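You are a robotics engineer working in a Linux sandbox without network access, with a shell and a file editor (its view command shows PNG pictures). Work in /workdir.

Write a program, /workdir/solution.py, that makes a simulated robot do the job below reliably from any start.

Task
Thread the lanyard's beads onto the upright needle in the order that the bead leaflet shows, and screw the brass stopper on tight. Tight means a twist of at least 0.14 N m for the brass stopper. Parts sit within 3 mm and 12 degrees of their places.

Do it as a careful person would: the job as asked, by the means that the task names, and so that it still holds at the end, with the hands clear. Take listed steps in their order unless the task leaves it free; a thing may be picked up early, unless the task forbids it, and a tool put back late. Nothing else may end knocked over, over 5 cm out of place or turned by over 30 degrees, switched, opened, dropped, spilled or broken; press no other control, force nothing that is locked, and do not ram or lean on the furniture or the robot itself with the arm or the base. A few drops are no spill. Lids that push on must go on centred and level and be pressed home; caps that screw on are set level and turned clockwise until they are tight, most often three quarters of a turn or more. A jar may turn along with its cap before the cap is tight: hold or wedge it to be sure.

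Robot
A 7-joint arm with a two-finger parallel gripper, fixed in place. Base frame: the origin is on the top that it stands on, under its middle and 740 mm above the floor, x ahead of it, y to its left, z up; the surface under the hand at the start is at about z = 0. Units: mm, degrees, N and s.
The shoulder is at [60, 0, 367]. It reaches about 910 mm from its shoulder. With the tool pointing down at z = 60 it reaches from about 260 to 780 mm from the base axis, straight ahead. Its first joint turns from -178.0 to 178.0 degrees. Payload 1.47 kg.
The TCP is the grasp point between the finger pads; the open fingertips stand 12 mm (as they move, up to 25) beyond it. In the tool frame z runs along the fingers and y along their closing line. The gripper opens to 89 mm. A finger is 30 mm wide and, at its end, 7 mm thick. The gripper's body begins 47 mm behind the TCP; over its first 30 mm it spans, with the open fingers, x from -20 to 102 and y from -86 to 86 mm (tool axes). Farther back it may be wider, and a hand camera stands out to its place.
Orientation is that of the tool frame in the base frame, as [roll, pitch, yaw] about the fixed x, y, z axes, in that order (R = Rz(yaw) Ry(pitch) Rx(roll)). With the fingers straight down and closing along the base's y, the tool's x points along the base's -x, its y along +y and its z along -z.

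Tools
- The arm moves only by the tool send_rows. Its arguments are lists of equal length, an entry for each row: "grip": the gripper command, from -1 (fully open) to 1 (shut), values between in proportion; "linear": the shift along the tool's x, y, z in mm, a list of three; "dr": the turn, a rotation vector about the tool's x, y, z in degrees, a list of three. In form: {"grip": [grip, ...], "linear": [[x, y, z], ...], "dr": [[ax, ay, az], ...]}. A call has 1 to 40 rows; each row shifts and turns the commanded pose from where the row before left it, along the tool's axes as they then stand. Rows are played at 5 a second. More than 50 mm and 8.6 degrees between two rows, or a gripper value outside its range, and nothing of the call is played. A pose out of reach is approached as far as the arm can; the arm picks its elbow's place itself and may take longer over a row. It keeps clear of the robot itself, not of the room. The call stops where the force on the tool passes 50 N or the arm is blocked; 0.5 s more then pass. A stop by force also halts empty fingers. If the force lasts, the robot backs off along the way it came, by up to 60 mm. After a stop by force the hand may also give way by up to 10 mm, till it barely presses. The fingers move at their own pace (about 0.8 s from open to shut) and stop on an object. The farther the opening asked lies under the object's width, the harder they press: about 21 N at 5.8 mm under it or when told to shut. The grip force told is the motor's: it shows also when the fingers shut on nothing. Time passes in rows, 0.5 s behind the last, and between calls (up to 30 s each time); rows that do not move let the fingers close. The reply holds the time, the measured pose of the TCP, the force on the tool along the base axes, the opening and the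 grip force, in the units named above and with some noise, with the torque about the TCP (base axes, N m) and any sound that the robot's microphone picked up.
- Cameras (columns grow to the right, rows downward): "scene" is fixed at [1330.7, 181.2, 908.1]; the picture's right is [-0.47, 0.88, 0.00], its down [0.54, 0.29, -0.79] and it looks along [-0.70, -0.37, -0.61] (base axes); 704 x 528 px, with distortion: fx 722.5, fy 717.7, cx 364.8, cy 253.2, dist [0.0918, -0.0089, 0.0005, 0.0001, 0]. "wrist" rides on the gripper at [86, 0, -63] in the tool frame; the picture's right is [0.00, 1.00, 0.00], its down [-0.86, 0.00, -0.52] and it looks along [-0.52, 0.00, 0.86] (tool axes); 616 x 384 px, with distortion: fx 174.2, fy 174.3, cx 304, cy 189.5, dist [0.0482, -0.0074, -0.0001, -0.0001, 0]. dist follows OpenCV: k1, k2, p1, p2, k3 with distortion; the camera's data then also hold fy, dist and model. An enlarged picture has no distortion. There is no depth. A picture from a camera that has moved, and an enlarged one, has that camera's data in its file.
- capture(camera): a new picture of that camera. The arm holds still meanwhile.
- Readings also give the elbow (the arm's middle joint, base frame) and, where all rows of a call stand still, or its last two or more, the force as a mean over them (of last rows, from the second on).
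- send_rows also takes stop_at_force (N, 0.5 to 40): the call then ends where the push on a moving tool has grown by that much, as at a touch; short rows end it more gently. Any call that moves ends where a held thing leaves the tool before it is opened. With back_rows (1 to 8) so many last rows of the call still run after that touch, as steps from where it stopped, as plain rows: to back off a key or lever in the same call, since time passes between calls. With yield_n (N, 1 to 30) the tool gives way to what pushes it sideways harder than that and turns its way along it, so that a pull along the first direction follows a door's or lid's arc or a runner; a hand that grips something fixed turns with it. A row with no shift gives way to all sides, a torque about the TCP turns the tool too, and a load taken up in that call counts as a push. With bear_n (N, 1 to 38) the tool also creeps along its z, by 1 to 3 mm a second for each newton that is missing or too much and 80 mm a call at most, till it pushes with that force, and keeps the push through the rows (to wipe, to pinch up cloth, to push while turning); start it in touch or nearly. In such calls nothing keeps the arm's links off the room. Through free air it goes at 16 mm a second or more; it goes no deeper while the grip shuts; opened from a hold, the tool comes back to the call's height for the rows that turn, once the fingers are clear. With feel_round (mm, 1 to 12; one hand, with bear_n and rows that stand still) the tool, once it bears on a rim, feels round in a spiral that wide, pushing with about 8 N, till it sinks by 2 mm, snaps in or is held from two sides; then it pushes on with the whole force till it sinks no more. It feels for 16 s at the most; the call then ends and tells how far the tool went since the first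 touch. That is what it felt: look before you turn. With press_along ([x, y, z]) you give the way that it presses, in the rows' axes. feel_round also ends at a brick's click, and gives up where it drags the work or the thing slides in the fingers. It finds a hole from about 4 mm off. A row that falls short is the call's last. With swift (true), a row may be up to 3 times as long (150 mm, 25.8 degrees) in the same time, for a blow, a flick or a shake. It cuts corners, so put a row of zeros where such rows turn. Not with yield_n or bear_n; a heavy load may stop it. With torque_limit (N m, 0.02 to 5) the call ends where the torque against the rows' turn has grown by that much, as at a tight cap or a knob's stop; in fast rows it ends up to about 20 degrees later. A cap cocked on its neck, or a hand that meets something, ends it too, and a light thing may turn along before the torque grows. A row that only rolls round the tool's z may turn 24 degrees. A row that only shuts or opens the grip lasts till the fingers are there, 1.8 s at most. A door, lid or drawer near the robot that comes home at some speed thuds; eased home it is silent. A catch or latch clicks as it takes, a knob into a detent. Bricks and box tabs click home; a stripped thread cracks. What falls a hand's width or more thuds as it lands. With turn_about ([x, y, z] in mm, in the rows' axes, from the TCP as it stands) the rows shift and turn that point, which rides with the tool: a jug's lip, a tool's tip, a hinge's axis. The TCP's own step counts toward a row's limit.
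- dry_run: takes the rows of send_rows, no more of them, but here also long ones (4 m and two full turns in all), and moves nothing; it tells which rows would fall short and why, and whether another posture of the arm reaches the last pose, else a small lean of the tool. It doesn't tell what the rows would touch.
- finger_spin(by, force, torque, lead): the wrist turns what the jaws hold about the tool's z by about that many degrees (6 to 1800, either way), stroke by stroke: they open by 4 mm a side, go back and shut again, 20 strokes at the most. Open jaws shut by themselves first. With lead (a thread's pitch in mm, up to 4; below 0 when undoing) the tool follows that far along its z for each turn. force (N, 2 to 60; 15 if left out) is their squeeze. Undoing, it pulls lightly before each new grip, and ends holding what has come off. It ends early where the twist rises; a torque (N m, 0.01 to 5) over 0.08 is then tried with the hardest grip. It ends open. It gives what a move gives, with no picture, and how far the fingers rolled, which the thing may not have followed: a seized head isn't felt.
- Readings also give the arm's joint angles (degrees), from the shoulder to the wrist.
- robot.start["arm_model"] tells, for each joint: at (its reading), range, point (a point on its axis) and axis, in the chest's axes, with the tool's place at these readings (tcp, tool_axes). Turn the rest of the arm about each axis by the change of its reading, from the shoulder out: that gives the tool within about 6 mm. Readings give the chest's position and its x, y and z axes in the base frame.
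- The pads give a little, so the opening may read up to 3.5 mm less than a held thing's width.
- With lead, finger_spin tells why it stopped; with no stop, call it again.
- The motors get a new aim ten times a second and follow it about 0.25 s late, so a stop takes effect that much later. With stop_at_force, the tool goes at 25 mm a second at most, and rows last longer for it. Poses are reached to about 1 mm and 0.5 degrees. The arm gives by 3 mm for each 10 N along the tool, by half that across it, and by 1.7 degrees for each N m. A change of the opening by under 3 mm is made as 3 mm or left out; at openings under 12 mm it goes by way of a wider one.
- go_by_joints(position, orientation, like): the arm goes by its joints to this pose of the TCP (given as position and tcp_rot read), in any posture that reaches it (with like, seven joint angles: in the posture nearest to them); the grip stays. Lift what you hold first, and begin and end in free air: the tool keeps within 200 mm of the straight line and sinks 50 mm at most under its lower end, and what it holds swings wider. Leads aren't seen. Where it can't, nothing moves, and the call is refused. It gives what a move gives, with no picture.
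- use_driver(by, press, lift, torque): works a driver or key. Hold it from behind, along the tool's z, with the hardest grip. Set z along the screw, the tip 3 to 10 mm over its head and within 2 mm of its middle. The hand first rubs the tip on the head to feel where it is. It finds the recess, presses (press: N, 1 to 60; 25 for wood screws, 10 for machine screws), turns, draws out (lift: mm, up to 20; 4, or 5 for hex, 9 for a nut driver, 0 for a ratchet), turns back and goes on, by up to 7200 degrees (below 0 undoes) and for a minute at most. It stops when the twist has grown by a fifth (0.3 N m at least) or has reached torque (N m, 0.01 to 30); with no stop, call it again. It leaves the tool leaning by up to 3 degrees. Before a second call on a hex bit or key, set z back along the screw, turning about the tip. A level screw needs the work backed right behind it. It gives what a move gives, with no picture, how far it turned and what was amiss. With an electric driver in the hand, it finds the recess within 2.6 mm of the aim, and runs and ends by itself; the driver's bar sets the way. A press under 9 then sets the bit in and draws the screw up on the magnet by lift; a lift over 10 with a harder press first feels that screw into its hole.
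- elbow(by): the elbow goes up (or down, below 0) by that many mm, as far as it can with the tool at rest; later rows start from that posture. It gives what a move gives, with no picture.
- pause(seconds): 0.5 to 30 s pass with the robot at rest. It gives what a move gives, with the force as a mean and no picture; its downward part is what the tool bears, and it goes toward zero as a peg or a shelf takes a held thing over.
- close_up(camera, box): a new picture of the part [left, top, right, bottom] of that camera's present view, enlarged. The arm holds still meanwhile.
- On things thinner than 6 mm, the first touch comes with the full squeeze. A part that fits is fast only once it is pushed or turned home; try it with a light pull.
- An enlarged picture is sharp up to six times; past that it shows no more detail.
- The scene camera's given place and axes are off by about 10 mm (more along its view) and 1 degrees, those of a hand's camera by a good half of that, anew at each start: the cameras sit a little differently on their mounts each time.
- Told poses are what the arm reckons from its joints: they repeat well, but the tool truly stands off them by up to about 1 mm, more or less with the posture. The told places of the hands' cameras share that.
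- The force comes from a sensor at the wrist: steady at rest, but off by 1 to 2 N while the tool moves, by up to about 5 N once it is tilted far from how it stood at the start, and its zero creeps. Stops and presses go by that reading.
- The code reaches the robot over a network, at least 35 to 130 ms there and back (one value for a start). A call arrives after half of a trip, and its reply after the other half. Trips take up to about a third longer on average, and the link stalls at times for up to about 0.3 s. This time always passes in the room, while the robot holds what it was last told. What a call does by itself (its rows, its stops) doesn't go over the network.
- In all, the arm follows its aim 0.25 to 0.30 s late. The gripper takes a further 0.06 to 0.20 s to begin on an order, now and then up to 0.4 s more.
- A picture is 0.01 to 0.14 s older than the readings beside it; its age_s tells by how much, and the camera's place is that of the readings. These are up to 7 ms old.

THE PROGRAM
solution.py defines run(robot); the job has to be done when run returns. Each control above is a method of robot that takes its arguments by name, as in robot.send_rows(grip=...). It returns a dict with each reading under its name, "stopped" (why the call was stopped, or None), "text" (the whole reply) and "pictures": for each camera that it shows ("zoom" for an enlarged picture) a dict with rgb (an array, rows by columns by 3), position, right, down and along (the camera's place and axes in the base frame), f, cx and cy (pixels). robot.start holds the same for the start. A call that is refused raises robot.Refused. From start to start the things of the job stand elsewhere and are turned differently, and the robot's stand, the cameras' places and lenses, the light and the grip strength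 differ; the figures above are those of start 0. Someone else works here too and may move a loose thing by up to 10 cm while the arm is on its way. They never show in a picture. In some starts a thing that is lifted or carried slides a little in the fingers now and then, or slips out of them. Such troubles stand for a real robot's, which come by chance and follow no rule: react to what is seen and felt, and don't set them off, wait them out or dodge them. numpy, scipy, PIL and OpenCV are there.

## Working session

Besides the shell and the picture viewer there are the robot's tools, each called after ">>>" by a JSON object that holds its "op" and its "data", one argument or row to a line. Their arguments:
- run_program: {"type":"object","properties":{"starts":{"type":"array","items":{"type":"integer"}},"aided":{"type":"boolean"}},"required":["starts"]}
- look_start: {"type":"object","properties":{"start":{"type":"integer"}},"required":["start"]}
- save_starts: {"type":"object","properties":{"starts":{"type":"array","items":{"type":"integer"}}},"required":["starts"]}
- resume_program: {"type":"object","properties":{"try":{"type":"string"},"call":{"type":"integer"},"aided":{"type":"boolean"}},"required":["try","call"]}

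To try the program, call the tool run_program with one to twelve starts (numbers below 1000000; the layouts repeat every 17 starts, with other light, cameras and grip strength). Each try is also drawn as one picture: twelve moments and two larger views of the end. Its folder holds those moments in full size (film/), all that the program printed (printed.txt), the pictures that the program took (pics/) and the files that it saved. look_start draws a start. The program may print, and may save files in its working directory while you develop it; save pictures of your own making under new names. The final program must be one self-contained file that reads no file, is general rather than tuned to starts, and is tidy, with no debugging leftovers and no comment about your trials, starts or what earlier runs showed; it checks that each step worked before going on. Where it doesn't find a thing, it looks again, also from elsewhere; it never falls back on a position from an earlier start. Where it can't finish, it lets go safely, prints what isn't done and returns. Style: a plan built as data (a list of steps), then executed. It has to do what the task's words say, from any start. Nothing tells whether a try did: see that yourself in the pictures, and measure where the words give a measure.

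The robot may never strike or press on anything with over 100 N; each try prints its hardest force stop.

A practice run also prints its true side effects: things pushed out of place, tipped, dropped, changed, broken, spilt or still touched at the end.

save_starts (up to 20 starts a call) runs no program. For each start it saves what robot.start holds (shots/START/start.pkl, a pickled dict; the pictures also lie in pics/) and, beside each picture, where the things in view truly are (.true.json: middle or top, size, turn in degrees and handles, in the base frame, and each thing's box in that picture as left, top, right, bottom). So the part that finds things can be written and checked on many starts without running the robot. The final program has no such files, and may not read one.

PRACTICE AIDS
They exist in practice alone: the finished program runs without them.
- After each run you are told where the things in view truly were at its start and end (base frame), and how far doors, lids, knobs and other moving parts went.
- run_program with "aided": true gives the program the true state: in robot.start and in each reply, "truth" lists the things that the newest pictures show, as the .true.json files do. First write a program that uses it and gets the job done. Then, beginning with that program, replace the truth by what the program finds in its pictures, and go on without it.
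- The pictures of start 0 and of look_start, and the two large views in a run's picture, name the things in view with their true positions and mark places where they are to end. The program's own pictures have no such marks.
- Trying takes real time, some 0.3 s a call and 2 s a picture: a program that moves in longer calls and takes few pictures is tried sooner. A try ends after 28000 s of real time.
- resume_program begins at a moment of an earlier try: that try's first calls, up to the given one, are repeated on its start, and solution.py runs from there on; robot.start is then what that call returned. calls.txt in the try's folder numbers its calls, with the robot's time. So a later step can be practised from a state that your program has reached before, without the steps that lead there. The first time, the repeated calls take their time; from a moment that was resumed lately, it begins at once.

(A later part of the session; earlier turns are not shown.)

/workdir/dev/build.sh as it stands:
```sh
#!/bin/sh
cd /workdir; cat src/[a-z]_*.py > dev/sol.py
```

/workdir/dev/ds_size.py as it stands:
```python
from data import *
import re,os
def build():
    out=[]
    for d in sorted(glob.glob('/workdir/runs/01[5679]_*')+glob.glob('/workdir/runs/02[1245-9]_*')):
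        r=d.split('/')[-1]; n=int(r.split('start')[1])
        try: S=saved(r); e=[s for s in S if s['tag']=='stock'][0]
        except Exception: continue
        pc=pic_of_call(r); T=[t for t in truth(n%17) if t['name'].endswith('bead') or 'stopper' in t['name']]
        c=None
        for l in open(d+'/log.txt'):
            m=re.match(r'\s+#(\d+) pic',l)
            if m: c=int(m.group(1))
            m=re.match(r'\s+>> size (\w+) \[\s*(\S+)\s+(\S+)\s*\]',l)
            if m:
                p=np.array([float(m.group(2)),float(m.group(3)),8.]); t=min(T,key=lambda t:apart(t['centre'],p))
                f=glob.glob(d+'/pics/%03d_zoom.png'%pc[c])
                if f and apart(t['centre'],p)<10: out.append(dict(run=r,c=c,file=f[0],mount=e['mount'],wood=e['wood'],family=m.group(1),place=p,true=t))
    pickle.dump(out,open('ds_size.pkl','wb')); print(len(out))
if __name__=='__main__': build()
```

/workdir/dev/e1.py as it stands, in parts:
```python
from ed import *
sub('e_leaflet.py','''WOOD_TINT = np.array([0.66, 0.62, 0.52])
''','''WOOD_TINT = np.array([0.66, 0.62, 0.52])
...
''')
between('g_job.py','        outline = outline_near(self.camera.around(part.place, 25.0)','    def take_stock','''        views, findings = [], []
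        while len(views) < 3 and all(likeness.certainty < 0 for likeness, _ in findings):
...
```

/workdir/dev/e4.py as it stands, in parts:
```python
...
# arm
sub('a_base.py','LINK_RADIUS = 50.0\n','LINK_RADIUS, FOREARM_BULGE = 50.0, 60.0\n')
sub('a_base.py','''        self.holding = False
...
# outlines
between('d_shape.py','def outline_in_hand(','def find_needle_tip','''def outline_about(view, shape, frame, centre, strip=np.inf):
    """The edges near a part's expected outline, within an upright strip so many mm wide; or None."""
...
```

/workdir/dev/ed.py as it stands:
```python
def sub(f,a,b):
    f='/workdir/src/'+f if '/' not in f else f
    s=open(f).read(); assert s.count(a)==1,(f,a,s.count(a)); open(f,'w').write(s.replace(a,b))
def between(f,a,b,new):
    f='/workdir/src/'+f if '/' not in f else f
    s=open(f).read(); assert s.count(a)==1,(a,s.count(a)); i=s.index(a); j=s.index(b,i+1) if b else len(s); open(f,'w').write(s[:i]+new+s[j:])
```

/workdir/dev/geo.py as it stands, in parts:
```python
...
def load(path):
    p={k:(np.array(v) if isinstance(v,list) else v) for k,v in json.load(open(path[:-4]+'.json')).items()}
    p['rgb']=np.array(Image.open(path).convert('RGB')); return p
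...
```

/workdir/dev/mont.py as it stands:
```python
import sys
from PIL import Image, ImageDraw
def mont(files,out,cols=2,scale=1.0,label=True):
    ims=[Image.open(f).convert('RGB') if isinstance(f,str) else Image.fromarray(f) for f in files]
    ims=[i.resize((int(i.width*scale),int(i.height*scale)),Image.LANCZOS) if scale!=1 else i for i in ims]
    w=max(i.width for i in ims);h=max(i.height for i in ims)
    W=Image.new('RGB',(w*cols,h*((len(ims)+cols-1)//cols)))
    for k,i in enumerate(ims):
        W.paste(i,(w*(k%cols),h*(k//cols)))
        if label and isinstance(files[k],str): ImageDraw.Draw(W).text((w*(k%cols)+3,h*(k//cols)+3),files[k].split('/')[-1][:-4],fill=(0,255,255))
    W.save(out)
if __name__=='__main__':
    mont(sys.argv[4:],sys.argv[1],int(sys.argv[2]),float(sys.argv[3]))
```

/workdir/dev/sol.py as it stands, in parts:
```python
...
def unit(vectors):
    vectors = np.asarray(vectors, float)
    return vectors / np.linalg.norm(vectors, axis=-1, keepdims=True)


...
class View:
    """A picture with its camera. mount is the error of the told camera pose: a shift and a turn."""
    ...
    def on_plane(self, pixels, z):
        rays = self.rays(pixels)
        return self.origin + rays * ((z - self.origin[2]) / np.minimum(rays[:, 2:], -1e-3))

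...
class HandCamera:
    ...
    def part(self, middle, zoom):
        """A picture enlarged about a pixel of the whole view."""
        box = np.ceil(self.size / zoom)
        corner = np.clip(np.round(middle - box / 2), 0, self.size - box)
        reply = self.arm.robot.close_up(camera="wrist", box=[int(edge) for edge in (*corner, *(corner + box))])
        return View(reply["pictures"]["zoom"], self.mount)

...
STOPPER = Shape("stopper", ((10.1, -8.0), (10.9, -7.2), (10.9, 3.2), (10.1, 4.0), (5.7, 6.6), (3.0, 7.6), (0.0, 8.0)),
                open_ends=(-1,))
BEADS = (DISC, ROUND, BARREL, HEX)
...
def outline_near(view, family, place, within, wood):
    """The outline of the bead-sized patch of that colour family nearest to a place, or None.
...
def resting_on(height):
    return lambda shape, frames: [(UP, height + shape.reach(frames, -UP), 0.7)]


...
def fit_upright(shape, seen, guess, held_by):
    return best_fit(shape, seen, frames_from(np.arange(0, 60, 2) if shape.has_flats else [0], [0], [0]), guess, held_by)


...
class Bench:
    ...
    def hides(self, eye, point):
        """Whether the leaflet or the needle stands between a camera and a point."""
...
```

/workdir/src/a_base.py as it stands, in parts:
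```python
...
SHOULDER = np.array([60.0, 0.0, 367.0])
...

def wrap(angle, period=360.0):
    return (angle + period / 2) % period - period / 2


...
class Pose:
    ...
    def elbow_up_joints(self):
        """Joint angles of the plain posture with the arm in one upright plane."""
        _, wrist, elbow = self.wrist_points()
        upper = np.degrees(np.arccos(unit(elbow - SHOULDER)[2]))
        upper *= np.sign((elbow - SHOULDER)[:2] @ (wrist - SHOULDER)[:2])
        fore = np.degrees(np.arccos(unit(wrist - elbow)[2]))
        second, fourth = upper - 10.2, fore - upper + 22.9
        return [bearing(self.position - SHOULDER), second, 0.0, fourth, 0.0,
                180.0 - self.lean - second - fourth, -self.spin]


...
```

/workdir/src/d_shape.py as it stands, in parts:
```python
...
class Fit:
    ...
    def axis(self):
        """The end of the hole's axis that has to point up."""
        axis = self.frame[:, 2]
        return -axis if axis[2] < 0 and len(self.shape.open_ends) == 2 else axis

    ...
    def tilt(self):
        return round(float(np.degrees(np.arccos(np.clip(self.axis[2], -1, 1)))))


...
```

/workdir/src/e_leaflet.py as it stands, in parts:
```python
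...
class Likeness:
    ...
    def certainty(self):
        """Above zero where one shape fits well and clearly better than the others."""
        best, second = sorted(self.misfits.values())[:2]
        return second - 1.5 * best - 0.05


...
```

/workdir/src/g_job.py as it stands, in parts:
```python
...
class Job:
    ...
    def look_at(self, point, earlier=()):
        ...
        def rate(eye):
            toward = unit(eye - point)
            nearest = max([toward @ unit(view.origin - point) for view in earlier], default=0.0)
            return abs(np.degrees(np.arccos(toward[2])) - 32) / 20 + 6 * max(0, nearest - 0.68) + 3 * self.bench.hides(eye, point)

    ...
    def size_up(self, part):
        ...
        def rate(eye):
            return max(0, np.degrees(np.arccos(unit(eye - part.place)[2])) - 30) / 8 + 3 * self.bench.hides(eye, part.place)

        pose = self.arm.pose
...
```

```bash
cd /workdir/dev; python3 ds_size.py; cat > t25.py <<'E'
from data import *
from multiprocessing import Pool
D=pickle.load(open('ds_size.pkl','rb'))
ALL=(*BEADS,STOPPER)
def one(d):
    v=View(load(d['file']),d['mount']); o=outline_near(v,d['family'],d['place'],15.,d['wood'])
    if o is None: return None
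    g=v.on_plane(o.middle,8.)[0]
    fits=[fit_upright(s,[o],g,resting_on(0.)) for s in ALL]
    return np.array([f.misfit for f in fits]), np.degrees(np.arccos(unit(v.origin-g)[2]))
if __name__=='__main__':
    R=Pool(2).map(one,D)
    idx={'disc':0,'round':1,'barrel':2,'hex':3,'brass':4}
    rows=[]
    for d,r in zip(D,R):
        if r is None: continue
        m,a=r; i=idx[d['true']['name'].split()[0]]
        s=np.sort(m)
        rows.append((np.delete(m,i).min()-m[i],m[i],a,s[1]-1.5*s[0]-0.05,d['run'][-3:],d['true']['name'][:3],d['family'][:3]))
    rows.sort()
    for r in rows[:14]: print('margin %.2f true %.2f ang %.0f cert %.2f %s %s %s'%r)
    A=np.array([r[:4] for r in rows])
    for lo,hi in ((0,12),(12,18),(18,24),(24,30),(30,45)):
        k=(A[:,2]>=lo)&(A[:,2]<hi)
        if k.any(): print(lo,hi,k.sum(),'margin q5 %.2f med %.2f'%(np.quantile(A[k,0],.05),np.median(A[k,0])),'true misfit q95 %.2f max %.2f'%(np.quantile(A[k,1],.95),A[k,1].max()))
    print(np.sort(A[:,1])[::-1][:25].round(2), len(A))
E
python3 t25.py
```

```text
420
margin -0.27 true 0.49 ang 15 cert 0.11 156 hex gre
margin -0.24 true 0.47 ang 15 cert 0.07 156 hex gre
margin -0.03 true 0.42 ang 14 cert -0.22 139 hex gre
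margin -0.01 true 0.37 ang 14 cert -0.23 122 hex gre
margin 0.02 true 0.22 ang 17 cert -0.14 133 dis bla
margin 0.06 true 0.18 ang 19 cert -0.08 149 bra yel
margin 0.06 true 0.17 ang 32 cert -0.08 140 hex yel
margin 0.08 true 0.15 ang 34 cert -0.05 133 bra yel
margin 0.08 true 0.14 ang 35 cert -0.04 122 dis bla
margin 0.09 true 0.14 ang 24 cert -0.03 147 bra yel
margin 0.09 true 0.17 ang 32 cert -0.04 167 dis bla
margin 0.10 true 0.17 ang 34 cert -0.04 143 bra yel
margin 0.10 true 0.18 ang 31 cert -0.04 139 bra yel
margin 0.10 true 0.13 ang 36 cert -0.02 166 bra yel
0 12 22 margin q5 0.12 med 0.22 true misfit q95 0.14 max 0.15
12 18 32 margin q5 -0.12 med 0.30 true misfit q95 0.44 max 0.49
18 24 68 margin q5 0.12 med 0.28 true misfit q95 0.17 max 0.18
24 30 137 margin q5 0.13 med 0.27 true misfit q95 0.17 max 0.22
30 45 161 margin q5 0.10 med 0.25 true misfit q95 0.17 max 0.19
[0.49 0.47 0.42 0.37 0.22 0.22 0.2  0.19 0.19 0.19 0.19 0.19 0.19 0.18 0.18 0.18 0.18 0.18 0.18 0.18 0.18 0.18 0.18 0.18 0.17] 420
```

```bash
cd /workdir/dev; python3 - <<'E'
from ed import *
sub('e_leaflet.py','return second - 1.5 * best - 0.05','return min(second - 1.5 * best - 0.05, 0.2 - best)')
sub('g_job.py','''            return max(0, np.degrees(np.arccos(unit(eye - part.place)[2])) - 30) / 8 + 3 * self.bench.hides(eye, part.place)
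''','''            return max(0, abs(steepness(eye - part.place) - 28) - 2) / 8 + 3 * self.bench.hides(eye, part.place)
''')
sub('g_job.py','''return abs(np.degrees(np.arccos(toward[2])) - 32) / 20''','''return abs(steepness(toward) - 32) / 20''')
sub('a_base.py','''def wrap(angle''','''def steepness(vector):
    """The angle from straight up."""
    return np.degrees(np.arccos(np.clip(unit(vector)[2], -1, 1)))


def wrap(angle''')
sub('a_base.py','''        upper = np.degrees(np.arccos(unit(elbow - SHOULDER)[2]))
        upper *= np.sign((elbow - SHOULDER)[:2] @ (wrist - SHOULDER)[:2])
        fore = np.degrees(np.arccos(unit(wrist - elbow)[2]))
''','''        upper = steepness(elbow - SHOULDER) * np.sign((elbow - SHOULDER)[:2] @ (wrist - SHOULDER)[:2])
        fore = steepness(wrist - elbow)
''')
sub('d_shape.py','return round(float(np.degrees(np.arccos(np.clip(self.axis[2], -1, 1)))))','return round(float(steepness(self.axis)))')
E
sed -i 's/steepness/off_upright/g' /workdir/src/*.py; sh build.sh; grep -n "arccos" /workdir/src/*.py; grep -n "hand \|entered\|>> pick\|held\|grasp" /workdir/runs/025_start150/log.txt | tail -22 | cut -c1-220
```

```text
/workdir/src/a_base.py:70:    return np.degrees(np.arccos(np.clip(unit(vector)[2], -1, 1)))
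318:  >> hand [-0.5  0.2] barrel [ 563.36 -275.46  208.73] tilt 0 brg 0 mis 0.06 sc -0.05 ('TRUE', 'barre', array([-0.64,  0.54, -0.27]), 0, -31.0)
321:  >> entered 9.4 [0.1 0.3] F [0. 1.]
329:  >> grasp ('thread', 'spin 0 lean 0 off 0.0 open 37')
337:  >> pick round [ 461.1  -258.      8.94] tilt 0 brg 0 mis 0.11 sc -0.07 ('TRUE', 'round', array([-0.9 ,  0.  , -0.06]), 0, -133.0)
338:  >> held [ 0.13 -0.   17.55] table -0.19
341:  >> hand [-0.  0.] round [ 565.84 -274.05  207.45] tilt 0 brg 0 mis 0.09 sc -0.04 ('TRUE', 'round', array([-0.16, -0.05,  0.45]), 1, -115.0)
344:  >> entered 9.9 [-0.3  0.1] F [0. 0.]
357:  >> grasp ('thread', 'spin 0 lean 0 off 0.0 open 40')
365:  >> pick disc [ 353.74 -283.63    5.  ] tilt 0 brg 0 mis 0.12 sc -0.02 ('TRUE', 'disc ', array([-0.26,  0.37, -0.  ]), 0, -21.0)
366:  >> held [ 0.72  0.   21.68] table -0.3
369:  >> hand [-0.6  0.3] disc [ 565.   -274.03  203.41] tilt 0 brg 0 mis 0.06 sc 0.03 ('TRUE', 'disc ', array([-1.  , -0.03, -0.59]), 0, 10.0)
372:  >> entered 8.8 [-0.8  0.5] F [0. 1.]
379:  >> grasp ('thread', 'spin 0 lean 0 off 0.0 open 38')
387:  >> pick stopper [ 345.35 -115.52    8.  ] tilt 0 brg 0 mis 0.17 sc 0.17 ('TRUE', 'brass', array([ 0.35, -0.52, -0.  ]), 0, 0.0)
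388:  >> held [ 0.2  0.  18.2] table -0.11
391:  >> hand [1.  0.1] stopper [ 565.8  -275.87  207.36] tilt 0 brg 0 mis 0.19 sc 0.19 ('TRUE', 'brass', array([1.8 , 0.13, 2.36]), 0, 9.0)
397:  >> hand [1.3 0.1] stopper [ 566.34 -274.76  207.36] tilt 0 brg 0 mis 0.21 sc 0.21 ('TRUE', 'brass', array([ 2.34, -0.76,  2.36]), 0, 9.0)
403:  >> hand [ 1.7 -0.1] stopper [ 566.31 -275.06  207.96] tilt 0 brg 0 mis 0.25 sc 0.25 ('TRUE', 'brass', array([ 2.31, -0.06,  2.96]), 0, 9.0)
409:  >> hand [ 1.7 -0. ] stopper [ 566.78 -275.23  207.76] tilt 0 brg 0 mis 0.23 sc 0.23 ('TRUE', 'brass', array([ 1.78, -0.23,  2.76]), 0, 9.0)
415:  >> hand [ 1.6 -0.1] stopper [ 566.51 -275.19  207.26] tilt 0 brg 0 mis 0.21 sc 0.21 ('TRUE', 'brass', array([ 2.51, -0.19,  2.26]), 0, 9.0)
418:  >> entered 4.6 [1.7 0. ] F [1. 1.]
440:take the hand clear
```

```bash
cd /workdir; cat src/f_plan.py
```

```text
# ---------------------------------------------------------------- room for the hand

FINGER_LIFT, SPARE_ROOM = 1.0, 2.0
STEEPEST_LEAN = 62.0
STAND_LOW, STAND_HIGH = np.array([-130.0, -135.0, 85.0]), np.array([160.0, 210.0, 85.0])


def finger_tip(opening):
    """How far the fingertips stand beyond the TCP."""
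    return float(np.interp(opening, [20.0, 40.0, 60.0, FULL_OPENING], [FINGER_TIP, 24.7, 21.8, 12.0]))


def hand_boxes(opening):
    """The low and high corners, in the tool frame, of boxes that hold the hand."""
    half, tip = opening / 2, finger_tip(opening)
    boxes = [((-15.5, half, tip - 10), (15.5, half + 7, tip)), ((-15.5, -half - 7, tip - 10), (15.5, -half, tip)),
             ((-15.5, half, -17), (15.5, half + 14, tip - 10)), ((-15.5, -half - 14, -17), (15.5, -half, tip - 10)),
             ((-13, -half - 50, -60), (13, half + 50, -17)), ((-30, -52, -82), (30, 52, -47)),
             ((-37, -50, -152), (37, 50, -82)), ((-56, -25, -118), (0, 25, -82)), ((0, -15, -125), (109, 15, -63))]
    return np.array(boxes, float).transpose(1, 0, 2)


def lattice(low, high, spacing):
    axes = [np.linspace(a, b, 1 + int(np.ceil((b - a) / spacing))) for a, b in zip(low, high)]
    return np.stack(np.meshgrid(*axes), -1).reshape(-1, len(axes))


def balls(points, radius):
    return np.column_stack([points, np.full(len(points), radius)])


@dataclass(eq=False)
class Part:
    """A loose part. Its item is None until it is recognised, its fit while its pose is in doubt."""
    family: str
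    place: np.ndarray
    item: Item = None
    fit: Fit = None


class Bench:
    """What is known to stand on the table."""

    def __init__(self, needle, block_yaw, board, views, wood):
        self.needle, self.block_yaw, self.board = at_height(needle, 0.0), block_yaw, board
        self.stack_top = BLOCK_TOP
        self.parts = []
        self.bare_maps = [(view, colour_masks(view.rgb, wood)["table"]) for view in views]

    def forget(self, part):
        self.parts = [other for other in self.parts if other is not part]

    def is_bare(self, points):
        """Which places on the table some picture has shown as bare wood."""
        shares = [view.sample(mask, points.reshape(1, -1, 3))[0] for view, mask in self.bare_maps]
        return np.nan_to_num(shares).max(0) > 0.5

    def bare_share(self, place, radius):
        points = place + np.concatenate([share * radius * ring(12) for share in (0.2, 0.6, 1.0)]) @ np.eye(3)[:2]
        return float(self.is_bare(points).mean())

    def over_block(self, place, half, margin=0.0):
        return bool((abs((place - self.needle) @ turn(UP, self.block_yaw))[:2] < half + margin).all())

    def ground_at(self, place):
        return BLOCK_TOP if self.over_block(place, BLOCK_HALF) else 0.0

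    def behind_leaflet_foot(self, points):
        return (points - self.board.foot) @ heading(self.board.back)

    def hides(self, eye, point):
        """Whether the leaflet or the needle stands between a camera and a point."""
        line = np.linspace(point, eye, 60)
        behind = self.behind_leaflet_foot(line) - line[:, 2] * np.tan(np.radians(BOARD_LEAN))
        beside = abs((line - self.board.foot) @ heading(self.board.back + 90))
        off_needle = np.hypot(*(line - self.needle)[:, :2].T) - np.where(line[:, 2] < self.stack_top, 26, 15)
        return bool(((behind > 0) & (beside < BOARD_WIDTH / 2) & (line[:, 2] < 270)).any()
                    or ((off_needle < 0) & (line[:, 2] > point[2] + 25) & (line[:, 2] < NEEDLE_TOP)).any())

    def obstacles(self, without=None):
        """Balls (x, y, z, radius) that fill what the hand must keep off, with some room to spare."""
        block = np.vstack([lattice([*(4 - BLOCK_HALF), 6.0], [*(BLOCK_HALF - 4), BLOCK_TOP - 4], 10.0),
                           lattice([*(4 - TABS_HALF), TABS_TOP - 5], [*(TABS_HALF - 4), TABS_TOP - 5], 9.0)])
        others = [part.place for part in self.parts if part is not without]
        return np.vstack([
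            balls(self.needle + block @ turn(UP, self.block_yaw).T, 6.0),
            balls(self.needle + lattice([0, 0, BLOCK_TOP], [0, 0, NEEDLE_TOP - 2], 6.0), 7.0),
            balls(self.needle + lattice([0, 0, 10.0], [0, 0, self.stack_top - 10], 8.0), 16.0),
            balls(self.board.points(*lattice([0, 0], [BOARD_WIDTH, BOARD_HEIGHT], 15.0).T), 5.0),
            balls(lattice(STAND_LOW, STAND_HIGH, 30.0), 22.0),
            balls(np.reshape(others, (-1, 3)), 14.0)])

    def clearance(self, pose, opening, obstacles):
        """The least gap between the arm and the room; below zero if the pose cannot be taken.

        A gap at the arm's links counts for less, because the arm picks its own posture.
        """
        joints = pose.wrist_points()
        if joints is None:
            return -np.inf
        low, high = hand_boxes(opening)
        own = ((obstacles[:, :3] - pose.position) @ pose.rotation)[:, None]
        gaps = [np.linalg.norm(own - np.clip(own, low, high), axis=-1).min(1) - obstacles[:, 3]]
        hand, wrist, elbow = joints
        bulge = wrist + FOREARM_BULGE * heading(bearing(wrist - SHOULDER) - 90)
        for start, end in ((pose.position - 200 * pose.rotation[:, 2], hand), (hand, wrist), (wrist, elbow),
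                           (wrist, bulge), (bulge, 0.3 * wrist + 0.7 * elbow)):
            share = np.clip((obstacles[:, :3] - start) @ (end - start) / ((end - start) ** 2).sum(), 0, 1)
            gap = np.linalg.norm(obstacles[:, :3] - start - share[:, None] * (end - start), axis=1)
            gap -= LINK_RADIUS + obstacles[:, 3]
            gaps.append(gap if end is hand else np.minimum(gap, gap / 3))
        body = np.array([corner for box in zip(low[4:], high[4:]) for corner in product(*zip(*box))])
        body = pose.position + body @ pose.rotation.T
        return min(np.min(gaps), body[:, 2].min() - 6, joints[:, 2].min() - LINK_RADIUS - 5,
                   BOARD_DEPTH - self.behind_leaflet_foot(body).max())

    def room_for(self, pose, opening, obstacles):
        """The clearance of a pose that is come to from straight above."""
        above = pose.raised_to(TRAVEL_HEIGHT)
        return self.clearance(pose, opening, obstacles) if above.wrist_points() is not None else -np.inf


# ---------------------------------------------------------------- grasps

@dataclass(frozen=True)
class Grasp:
    """A way to take a part: "thread" it as it is held, or first "erect" or "shift" it on the table."""
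    purpose: str
    yaw: float
    lean: float
    offset: float
    opening: float

    def cover(self, fit):
        """How far the fingertips pass the part's middle when they are just off the ground."""
        sine, cosine = np.sin(np.radians(self.lean)), np.cos(np.radians(self.lean))
        height = fit.shape.reach(fit.frame, -UP) - FINGER_LIFT
        return (height - self.offset * sine - FINGER_HALF_WIDTH * abs(sine)) / cosine

    def purchase(self, fit):
        """How far inside the pads' edges the part is pinched."""
        sine, cosine = np.sin(np.radians(self.lean)), np.cos(np.radians(self.lean))
        rises = (0.0, 0.6 * fit.shape.shoulder * (fit.tilt == 0))
        return max(min(FINGER_HALF_WIDTH - abs(self.offset + rise * sine), self.cover(fit) + rise * cosine) for rise in rises)

    def pose_at(self, fit):
        """The pose with the part's middle at the offset along the tool's x."""
        pose = Pose(fit.centre, self.yaw, self.lean)
        return pose.shifted(-pose.rotation @ [self.offset, 0.0, FINGER_TIP - self.cover(fit)])


def shifting_holds(fit):
    """Pairs of a lean and an offset that hold a part well enough to carry it, each with how little it is liked."""
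    for lean in (0, 6, -6, 10, -10, 15, -15, 22, -22, 30, -30, 36, 42, 48, 54, 60):
        offsets = np.arange(-13.0, 13.1, 0.5)
        purchases = np.array([Grasp("shift", 0.0, lean, offset, 0.0).purchase(fit) for offset in offsets])
        firmest = offsets[np.argmax(purchases - abs(offsets) / 100)]
        for offset, purchase in zip(offsets, purchases):
            if offset == firmest or (abs(offset) in (5.0, 7.0, 10.0) and purchase > 2.0):
                yield abs(lean) / 20 + max(0.0, 5.0 - purchase) / 4 + (offset != firmest) / 4, lean, offset


def possible_grasps(fit):
    """Grasps of a part, each with how little it is liked."""
    shape, outward = fit.shape, bearing(fit.centre - SHOULDER)
    yaws = every_way = outward + np.arange(-150.0, 151.0, 10.0)
    lengthwise = [bearing(fit.axis)] + [bearing(-fit.axis)] * (len(shape.open_ends) == 2 and fit.tilt > 75)
    askew = []
    if fit.tilt == 0 and shape.has_flats:
        yaws = bearing(fit.frame[:, 0]) + 90 + np.arange(0, 360, 60)
        askew = every_way
    elif 0 < fit.tilt <= 150 and shape is not ROUND:
        yaws = bearing(fit.axis) + np.arange(0, 360, 90)
        askew = every_way
    holds = list(shifting_holds(fit))
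    for spare, dislike in ((16.0, 0.0), (8.0, 0.6)):
        opening = 24.0 + spare if fit.tilt else shape.width + spare
        if fit.tilt == 0:
            for yaw in yaws:
                yield dislike, Grasp("thread", yaw, 0.0, 0.0, opening)
        else:
            for yaw, slant in product(yaws if fit.tilt > 150 else lengthwise, (0, 7, -7, 14, -14)):
                lean = float(np.clip(STEEPEST_LEAN - fit.tilt, -8, 0))
                yield dislike + abs(slant) / 10, Grasp("erect", yaw + slant, lean, -5.5, opening)
        for looseness, lean, offset in holds:
            for yaw in yaws:
                yield dislike + 4 + looseness, Grasp("shift", yaw, lean, offset, opening)
            for yaw in askew:
                yield dislike + 7 + looseness, Grasp("shift", yaw, lean, offset, 25.0 + spare)


def choose_grasp(bench, part, tried):
    """The best grasp for which there is room, or None. Grasps like those already tried are liked less."""
    obstacles, ranked = bench.obstacles(without=part), []
    nearest = obstacles[np.argsort(np.hypot(*(obstacles[:, :2] - part.place[:2]).T))[:200]]
    outward = bearing(part.place - SHOULDER)
    for dislike, grasp in possible_grasps(part.fit):
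        spin = wrap(grasp.yaw - outward)
        sideways = abs(grasp.lean * np.sin(np.radians(spin)))
        repeats = sum(max(0.0, 1 - abs(wrap(old.yaw - grasp.yaw)) / 40) for old in tried if old.purpose == grasp.purpose)
        if sideways < 45:
            ranked.append((dislike + abs(spin) / 250 + sideways / 25 + 1.5 * repeats, grasp))
    best, least = None, np.inf
    for dislike, grasp in sorted(ranked, key=lambda entry: entry[0]):
        if dislike >= least:
            break
        pose = grasp.pose_at(part.fit)
        if bench.clearance(pose, grasp.opening, nearest) > -SPARE_ROOM:
            room = bench.room_for(pose, grasp.opening, obstacles)
            dislike += max(0, 8 - room) / 6 + 6 * (room < 0)
            if room > -SPARE_ROOM and dislike < least:
                best, least = grasp, dislike
    return best


@dataclass(frozen=True)
class Hold:
    """A part in the fingers: its middle and frame in the tool frame."""
    part: Part
    shape: Shape
    centre: np.ndarray
    frame: np.ndarray

    def centre_at(self, pose):
        return pose.position + pose.rotation @ self.centre

    def set_at(self, place, yaw, lean):
        """The pose in which the part or a finger just touches the table, with the part over that place."""
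        pose = Pose(at_height(place, 0.0), yaw, lean)
        rotation = pose.rotation
        fingers = FINGER_HALF_WIDTH * abs(rotation[2, 0]) - FINGER_TIP * rotation[2, 2] + (rotation @ self.centre)[2]
        return pose.shifted(max(self.shape.reach(rotation @ self.frame, -UP), fingers) * UP - rotation @ self.centre)


def choose_spot(bench, hold, lean, spin, near, spoilt):
    """The pose in which to set a held part on a free, well reachable spot near a place, or None."""
    obstacles = np.vstack([bench.obstacles(without=hold.part), balls(np.reshape(spoilt, (-1, 3)), 30.0)])
    low = obstacles[obstacles[:, 2] < 40]
    middle = bearing(bench.needle - SHOULDER)
    spots = [at_height(SHOULDER + reach * heading(middle + swing), 0.0)
             for reach in np.arange(520.0 if lean > 45 else 400.0, 661.0, 20.0) for swing in np.arange(-65.0, 66.0, 2.5)]

    def dislike(spot):
        gap = (np.hypot(*(low[:, :2] - spot[:2]).T) - low[:, 3]).min()
        return apart(spot, near) / 200 + max(0, 70 - gap) / 8 + max(0, 120 - apart(spot, bench.needle)) / 10

    for spot in sorted(spots, key=dislike):
        pose = hold.set_at(spot, bearing(spot - SHOULDER) + spin, lean)
        if bench.behind_leaflet_foot(spot) < -50 and bench.bare_share(spot, 70) > 0.85 \
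                and bench.room_for(pose, 44.0, obstacles) > 6 \
                and (lean < 45 or bench.bare_share(at_height(pose.wrist_points()[1], 0.0), 45) > 0.6):
            return pose
    return None
```

```bash
cd /workdir; sed -n 386,420p runs/025_start150/log.txt | cut -c1-170; cat > dev/t26.py <<'E'
import glob,re,numpy as np
for d in sorted(glob.glob('/workdir/runs/01[6-9]_*')+glob.glob('/workdir/runs/02*_*')):
    try: L=open(d+'/log.txt').read().split('\n')
    except Exception: continue
    hands=[]
    for i,l in enumerate(L):
        if '>> hand' in l: hands.append((i,l))
        if '>> pick' in l: hands=[]
        if '>> entered' in l:
            if len(hands)>1:
                print(d.split('/')[-1],l.strip()[:40])
                for j,h in hands:
                    m=re.search(r'hand \[(.*?)\] (\w+) \[(.*?)\] tilt (\d+).*mis (\S+).*array\(\[(.*?)\]\), (\d+)',h)
                    stop=[x for x in L[j+1:j+5] if 'stop_at' in x][:1]
                    z=re.search(r'\} \[(.*?)\]',stop[0]).group(1).split(',')[2] if stop else None
                    if m: print('    ',m.group(2),'rel',m.group(1),'z',m.group(3).split()[2],'tilt',m.group(4),'mis',m.group(5),'err',m.group(6),'ttilt',m.group(7),'stop z',z)
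            hands=[]
E
python3 dev/t26.py
```

```text
    #265 438.6 send_r3  [345.3, -115.1, 26.3] [-179.8, 0.0, -22.2] F [0.2, -0.9, 0.5] w 20.5 [-20, 23, 1, 158, 13, -1, -10]  
  >> pick stopper [ 345.35 -115.52    8.  ] tilt 0 brg 0 mis 0.17 sc 0.17 ('TRUE', 'brass', array([ 0.35, -0.52, -0.  ]), 0, 0.0)
  >> held [ 0.2  0.  18.2] table -0.11
    #266 443.9 send_r23  [564.6, -275.5, 225.6] [-180.0, -0.1, -13.7] F [-0.1, -0.5, 0.2] w 20.5 [-16, 26, -14, 100, 8, 55, -20]  
    #267 pic
  >> hand [1.  0.1] stopper [ 565.8  -275.87  207.36] tilt 0 brg 0 mis 0.19 sc 0.19 ('TRUE', 'brass', array([1.8 , 0.13, 2.36]), 0, 9.0)
    #268 445.3 send_r3  [563.1, -274.6, 203.8] [-180.0, -0.1, -13.7] F [-0.3, -0.5, 0.1] w 20.5 [-16, 28, -14, 101, 8, 52, -20]  
    #269 447.0 send_r6 {'stop_at_force': 4.5} [563.4, -275.0, 201.7] [-180.0, -0.1, -13.7] F [-0.6, -0.5, 0.7] w 20.5 [-17, 28, -14, 101, 8, 52, -20] stopped in row 6: th
    #270 448.4 send_r5 {'stop_at_force': 4.5} [562.9, -274.9, 201.7] [-180.0, -0.1, -13.7] F [0.3, -0.5, 0.5] w 20.5 [-17, 28, -14, 101, 8, 51, -20] stopped in row 4: the
    #271 449.8 send_r4  [565.0, -274.3, 225.6] [-179.9, 0.4, -13.2] F [-0.1, -0.5, -0.3] w 20.5 [-16, 27, -14, 99, 8, 56, -20]  
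    #272 pic
  >> hand [1.3 0.1] stopper [ 566.34 -274.76  207.36] tilt 0 brg 0 mis 0.21 sc 0.21 ('TRUE', 'brass', array([ 2.34, -0.76,  2.36]), 0, 9.0)
    #273 451.2 send_r3  [561.5, -274.2, 204.0] [180.0, -0.2, -13.6] F [-0.2, -0.7, 0.1] w 20.5 [-17, 28, -14, 102, 8, 51, -20]  
    #274 452.4 send_r6 {'stop_at_force': 4.5} [561.5, -274.0, 201.7] [180.0, -0.2, -13.7] F [0.3, -0.6, 0.8] w 20.5 [-17, 28, -14, 102, 8, 51, -20] stopped in row 4: the 
    #275 453.8 send_r5 {'stop_at_force': 4.5} [561.7, -274.2, 201.7] [180.0, -0.1, -13.7] F [-0.3, -0.5, 1.1] w 20.5 [-17, 28, -14, 102, 8, 51, -20] stopped in row 4: the
    #276 455.2 send_r4  [564.4, -274.7, 226.2] [180.0, -0.1, -13.2] F [-0.2, -0.5, -0.5] w 20.5 [-16, 26, -14, 100, 8, 55, -20]  
    #277 pic
  >> hand [ 1.7 -0.1] stopper [ 566.31 -275.06  207.96] tilt 0 brg 0 mis 0.25 sc 0.25 ('TRUE', 'brass', array([ 2.31, -0.06,  2.96]), 0, 9.0)
    #278 456.5 send_r3  [562.6, -276.1, 203.4] [180.0, 0.0, -13.7] F [-0.1, -0.5, 0.0] w 20.5 [-17, 28, -14, 101, 8, 52, -20]  
    #279 458.1 send_r6 {'stop_at_force': 4.5} [562.9, -276.4, 201.8] [180.0, 0.0, -13.7] F [-0.1, -0.8, 1.0] w 20.5 [-17, 28, -14, 101, 8, 52, -20] stopped in row 5: the 
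    #280 459.5 send_r5 {'stop_at_force': 4.5} [562.5, -276.3, 201.8] [180.0, 0.0, -13.7] F [0.0, -0.7, 0.5] w 20.5 [-17, 28, -14, 101, 8, 52, -20] stopped in row 4: the f
    #281 460.9 send_r4  [564.9, -274.8, 226.0] [180.0, 0.0, -13.7] F [-0.1, -0.5, 0.0] w 20.5 [-16, 26, -14, 100, 8, 55, -20]  
    #282 pic
  >> hand [ 1.7 -0. ] stopper [ 566.78 -275.23  207.76] tilt 0 brg 0 mis 0.23 sc 0.23 ('TRUE', 'brass', array([ 1.78, -0.23,  2.76]), 0, 9.0)
    #283 462.3 send_r3  [561.9, -272.3, 203.3] [-180.0, 0.0, -13.2] F [-0.1, -0.5, 0.1] w 20.5 [-17, 28, -14, 102, 8, 52, -20]  
    #284 463.8 send_r6 {'stop_at_force': 4.5} [563.0, -272.9, 201.6] [-180.0, 0.0, -13.2] F [0.2, -0.6, 0.5] w 20.5 [-17, 28, -14, 101, 8, 52, -21] stopped in row 5: the 
    #285 465.2 send_r5 {'stop_at_force': 4.5} [562.5, -272.7, 201.6] [-180.0, 0.0, -13.2] F [0.4, -0.8, 0.7] w 20.5 [-17, 28, -14, 102, 8, 52, -21] stopped in row 4: the 
    #286 466.6 send_r4  [564.7, -274.9, 225.5] [-180.0, 0.0, -13.2] F [-0.2, -0.9, -0.2] w 20.5 [-17, 26, -14, 100, 8, 55, -20]  
    #287 pic
  >> hand [ 1.6 -0.1] stopper [ 566.51 -275.19  207.26] tilt 0 brg 0 mis 0.21 sc 0.21 ('TRUE', 'brass', array([ 2.51, -0.19,  2.26]), 0, 9.0)
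    #288 467.9 send_r3  [564.2, -274.4, 203.8] [180.0, 0.0, -13.7] F [0.4, -0.4, -0.2] w 20.5 [-17, 28, -14, 101, 8, 52, -20]  
    #289 470.0 send_r6 {'stop_at_force': 4.5} [564.8, -275.1, 195.9] [180.0, 0.0, -13.7] F [0.7, -1.2, 0.3] w 20.5 [-17, 29, -13, 101, 8, 51, -20] stopped in row 6: the f
  >> entered 4.6 [1.7 0. ] F [1. 1.]
    #290 470.9 send_r5 {'stop_at_force': 3.0} [564.8, -275.1, 195.9] [180.0, 0.0, -13.7] F [0.3, -0.9, 0.5] w 20.5 [-17, 29, -13, 101, 8, 51, -20] stopped in row 2: the f
    #291 490.1 finger0 {'by': 360, 'force': 20, 'torque': 0.2, 'lead': 0.7} [564.8, -275.0, 194.8] [179.9, 0.1, 166.1] F [-0.2, -1.0, 0.2] w 31.5 [8, 37, -44, 100, 30, 56
016_start117 >> entered 10.0 [-2.2  0.1] F [-0. -0.]
     barrel rel -1.6  0.3 z 209.8 tilt 0 mis 0.15 err -1.26, -0.54, -1.2  ttilt 0 stop z  195.9
     barrel rel -1.8  0.  z 210.1 tilt 0 mis 0.14 err -1.9 , -0.48, -1.9  ttilt 0 stop z  190.4
017_start121 >> entered 5.4 [-1.5  0.3] F [1. 0.]
     stopper rel -0.8  0.3 z 207.42 tilt 0 mis 0.13 err -0.15, -0.28,  0.42 ttilt 1 stop z  198.2
     stopper rel -0.6  0.2 z 205.22 tilt 0 mis 0.13 err -0.85, -0.33,  0.22 ttilt 1 stop z  195.2
017_start124 >> entered 9.6 [-2.3  0.1] F [-0. -0.]
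     hex rel -1.1  0.2 z 205.59 tilt 0 mis 0.04 err -1.38,  0.85, -0.41 ttilt 1 stop z  198.3
     hex rel -0.7  0.  z 206.49 tilt 0 mis 0.05 err -0.5 ,  1.11, -0.51 ttilt 1 stop z  191.8
017_start125 >> entered 9.4 [-1.6  0.6] F [-0.  0.]
     hex rel -0.4  0.1 z 205.8 tilt 0 mis 0.05 err -1.17,  0.98, -0.2  ttilt 0 stop z  198.1
     hex rel -0.8  0.1 z 206.4 tilt 0 mis 0.05 err -1.43,  0.53, -0.6  ttilt 0 stop z  191.9
017_start126 >> entered 9.3 [-1.1 -0.5] F [ 2. -2.]
     round rel -0.2  0.3 z 208.31 tilt 0 mis 0.13 err  1.04, -1.32,  0.31 ttilt 6 stop z  197.9
     round rel 0.3 0.3 z 208.7 tilt 0 mis 0.11 err  1.3 , -0.48, -0.3  ttilt 6 stop z  191.6
017_start126 >> entered 8.7 [-2.3 -0.4] F [2. 0.]
     disc rel -0.9  0.7 z 203.94 tilt 0 mis 0.16 err  1.87, -1.66, -1.06 ttilt 0 stop z  198.0
     disc rel -0.7  0.4 z 203.84 tilt 0 mis 0.19 err  1.27, -1.34, -0.16 ttilt 0 stop z  192.3
017_start133 >> entered 8.8 [-1.8 -0.4] F [ 0. -0.]
     hex rel -1.4  0.5 z 206.86 tilt 0 mis 0.30 err -1.75,  0.81, -0.14 ttilt 1 stop z  197.3
     hex rel -1.2  0.5 z 207.76 tilt 0 mis 0.30 err -0.58, -0.13, -0.24 ttilt 0 stop z  191.6
019_start130 >> entered 8.0 [-1.7 -0. ] F [ 1. -0.]
     round rel -0.3 -0.4 z 208.4 tilt 0 mis 0.09 err -0.78, -0.01, -0.6  ttilt 1 stop z  197.2
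     round rel -0.1 -0.5 z 209.19 tilt 0 mis 0.09 err -0.94,  0.97,  0.19 ttilt 1 stop z  192.4
019_start130 >> entered 9.8 [-2.6 -0.2] F [ 0. -0.]
     round rel -1.4 -0.2 z 208.45 tilt 0 mis 0.09 err -2.08, -0.05, -0.55 ttilt 1 stop z  196.9
     round rel -1.5 -0.3 z 208.45 tilt 0 mis 0.11 err -2.37, -0.03, -1.55 ttilt 1 stop z  190.9
019_start135 >> entered 9.0 [-2.2 -0.3] F [-0. -0.]
     disc rel -1.1  0.4 z 203.49 tilt 0 mis 0.05 err -0.47,  0.55, -0.51 ttilt 180 stop z  198.3
     disc rel -0.7  0.4 z 203.5 tilt 0 mis 0.05 err -1.01,  1.11, -0.5  ttilt 179 stop z  192.1
022_start135 >> entered 8.8 [-2.3  0.1] F [-0. -0.]
     disc rel -0.5  0.5 z 204.72 tilt 0 mis 0.05 err -1.1 ,  1.11, -0.28 ttilt 0 stop z  198.0
     disc rel -0.7  0.7 z 204.62 tilt 0 mis 0.07 err -1.32,  1.19, -0.38 ttilt 0 stop z  192.2
022_start135 >> entered 7.0 [-1.7  0.1] F [ 3. -1.]
     barrel rel 0.  0.3 z 209.69 tilt 0 mis 0.09 err -0.72,  0.49, -0.31 ttilt 0 stop z  197.7
     barrel rel 0.9 0.2 z 210.18 tilt 0 mis 0.06 err -0.21, -0.12,  0.18 ttilt 0 stop z  193.5
022_start135 >> entered 9.3 [-2.5  0.1] F [ 1. -0.]
     round rel -0.3  0.1 z 207.03 tilt 0 mis 0.09 err -1.02,  0.6 ,  0.03 ttilt 180 stop z  197.6
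     round rel -0.   0.3 z 208.23 tilt 0 mis 0.08 err -0.3 ,  1.05,  0.23 ttilt 180 stop z  191.6
022_start135 >> entered 9.7 [-2.4  0.4] F [ 0. -0.]
     disc rel -0.7  0.5 z 203.37 tilt 0 mis 0.06 err -1.16,  1.56, -0.63 ttilt 0 stop z  197.4
     disc rel -0.5  0.5 z 204.27 tilt 0 mis 0.06 err -1.38,  1.69, -0.73 ttilt 1 stop z  191.1
024_start150 >> entered 8.3 [-0.6 -1.8] F [0. 0.]
     round rel -0.3  0.2 z 207.86 tilt 0 mis 0.09 err -1.51,  0.28, -0.14 ttilt 17 stop z  198.7
     round rel -0.5 -0.1 z 208.36 tilt 0 mis 0.09 err -1.32, -0.26, -0.64 ttilt 17 stop z  199.5
     round rel -0.5 -0.3 z 208.65 tilt 0 mis 0.07 err -1.1 ,  0.63, -0.35 ttilt 16 stop z  199.9
     round rel -0.6  0.3 z 208.06 tilt 0 mis 0.08 err -1.43,  0.05, -0.94 ttilt 17 stop z  192.6
024_start156 >> entered 7.8 [-1.8 -0.2] F [ 3. -0.]
     hex rel -0.3  0.3 z 206.42 tilt 0 mis 0.05 err -0.98,  0.38, -0.58 ttilt 1 stop z  197.5
     hex rel -0.1  0.1 z 207.52 tilt 0 mis 0.06 err -0.78,  1.17, -0.48 ttilt 1 stop z  192.9
025_start150 >> entered 4.6 [1.7 0. ] F [1. 1.]
     stopper rel 1.  0.1 z 207.36 tilt 0 mis 0.19 err 1.8 , 0.13, 2.36 ttilt 0 stop z  201.7
     stopper rel 1.3 0.1 z 207.36 tilt 0 mis 0.21 err  2.34, -0.76,  2.36 ttilt 0 stop z  201.7
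     stopper rel  1.7 -0.1 z 207.96 tilt 0 mis 0.25 err  2.31, -0.06,  2.96 ttilt 0 stop z  201.8
     stopper rel  1.7 -0.  z 207.76 tilt 0 mis 0.23 err  1.78, -0.23,  2.76 ttilt 0 stop z  201.6
     stopper rel  1.6 -0.1 z 207.26 tilt 0 mis 0.21 err  2.51, -0.19,  2.26 ttilt 0 stop z  195.9
025_start161 >> entered 7.9 [-1.8 -0.5] F [ 3. -0.]
     round rel -0.9  0.3 z 208.7 tilt 0 mis 0.10 err -1.53,  0.37, -0.3  ttilt 1 stop z  197.3
     round rel -0.4  0.  z 208.79 tilt 0 mis 0.09 err -0.73, -0.05, -0.21 ttilt 6 stop z  192.7
025_start161 >> entered 9.1 [-3.   0.1] F [ 0. -1.]
     hex rel 0.3 0.2 z 207.59 tilt 0 mis 0.05 err -0.97, -0.07, -0.41 ttilt 0 stop z  197.4
     hex rel 0.2 0.1 z 206.99 tilt 0 mis 0.04 err -0.91,  0.18, -0.01 ttilt 0 stop z  191.4
025_start165 >> entered 8.7 [-2.6 -0.7] F [ 3. -1.]
     round rel -1.3 -0.  z 210.21 tilt 0 mis 0.08 err -1.25,  1.5 , -1.79 ttilt 9 stop z  195.4
     round rel -1.6 -0.4 z 209.61 tilt 0 mis 0.09 err -0.81,  1.45, -1.39 ttilt 9 stop z  191.4
025_start168 >> entered 9.8 [-2.5 -0.2] F [-0. -0.]
     hex rel -0.8 -0.5 z 207.16 tilt 0 mis 0.08 err -1.36, -0.15,  0.16 ttilt 1 stop z  197.3
     hex rel -0.7 -0.6 z 207.37 tilt 0 mis 0.07 err -1.29, -0.1 , -0.63 ttilt 1 stop z  190.5
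```

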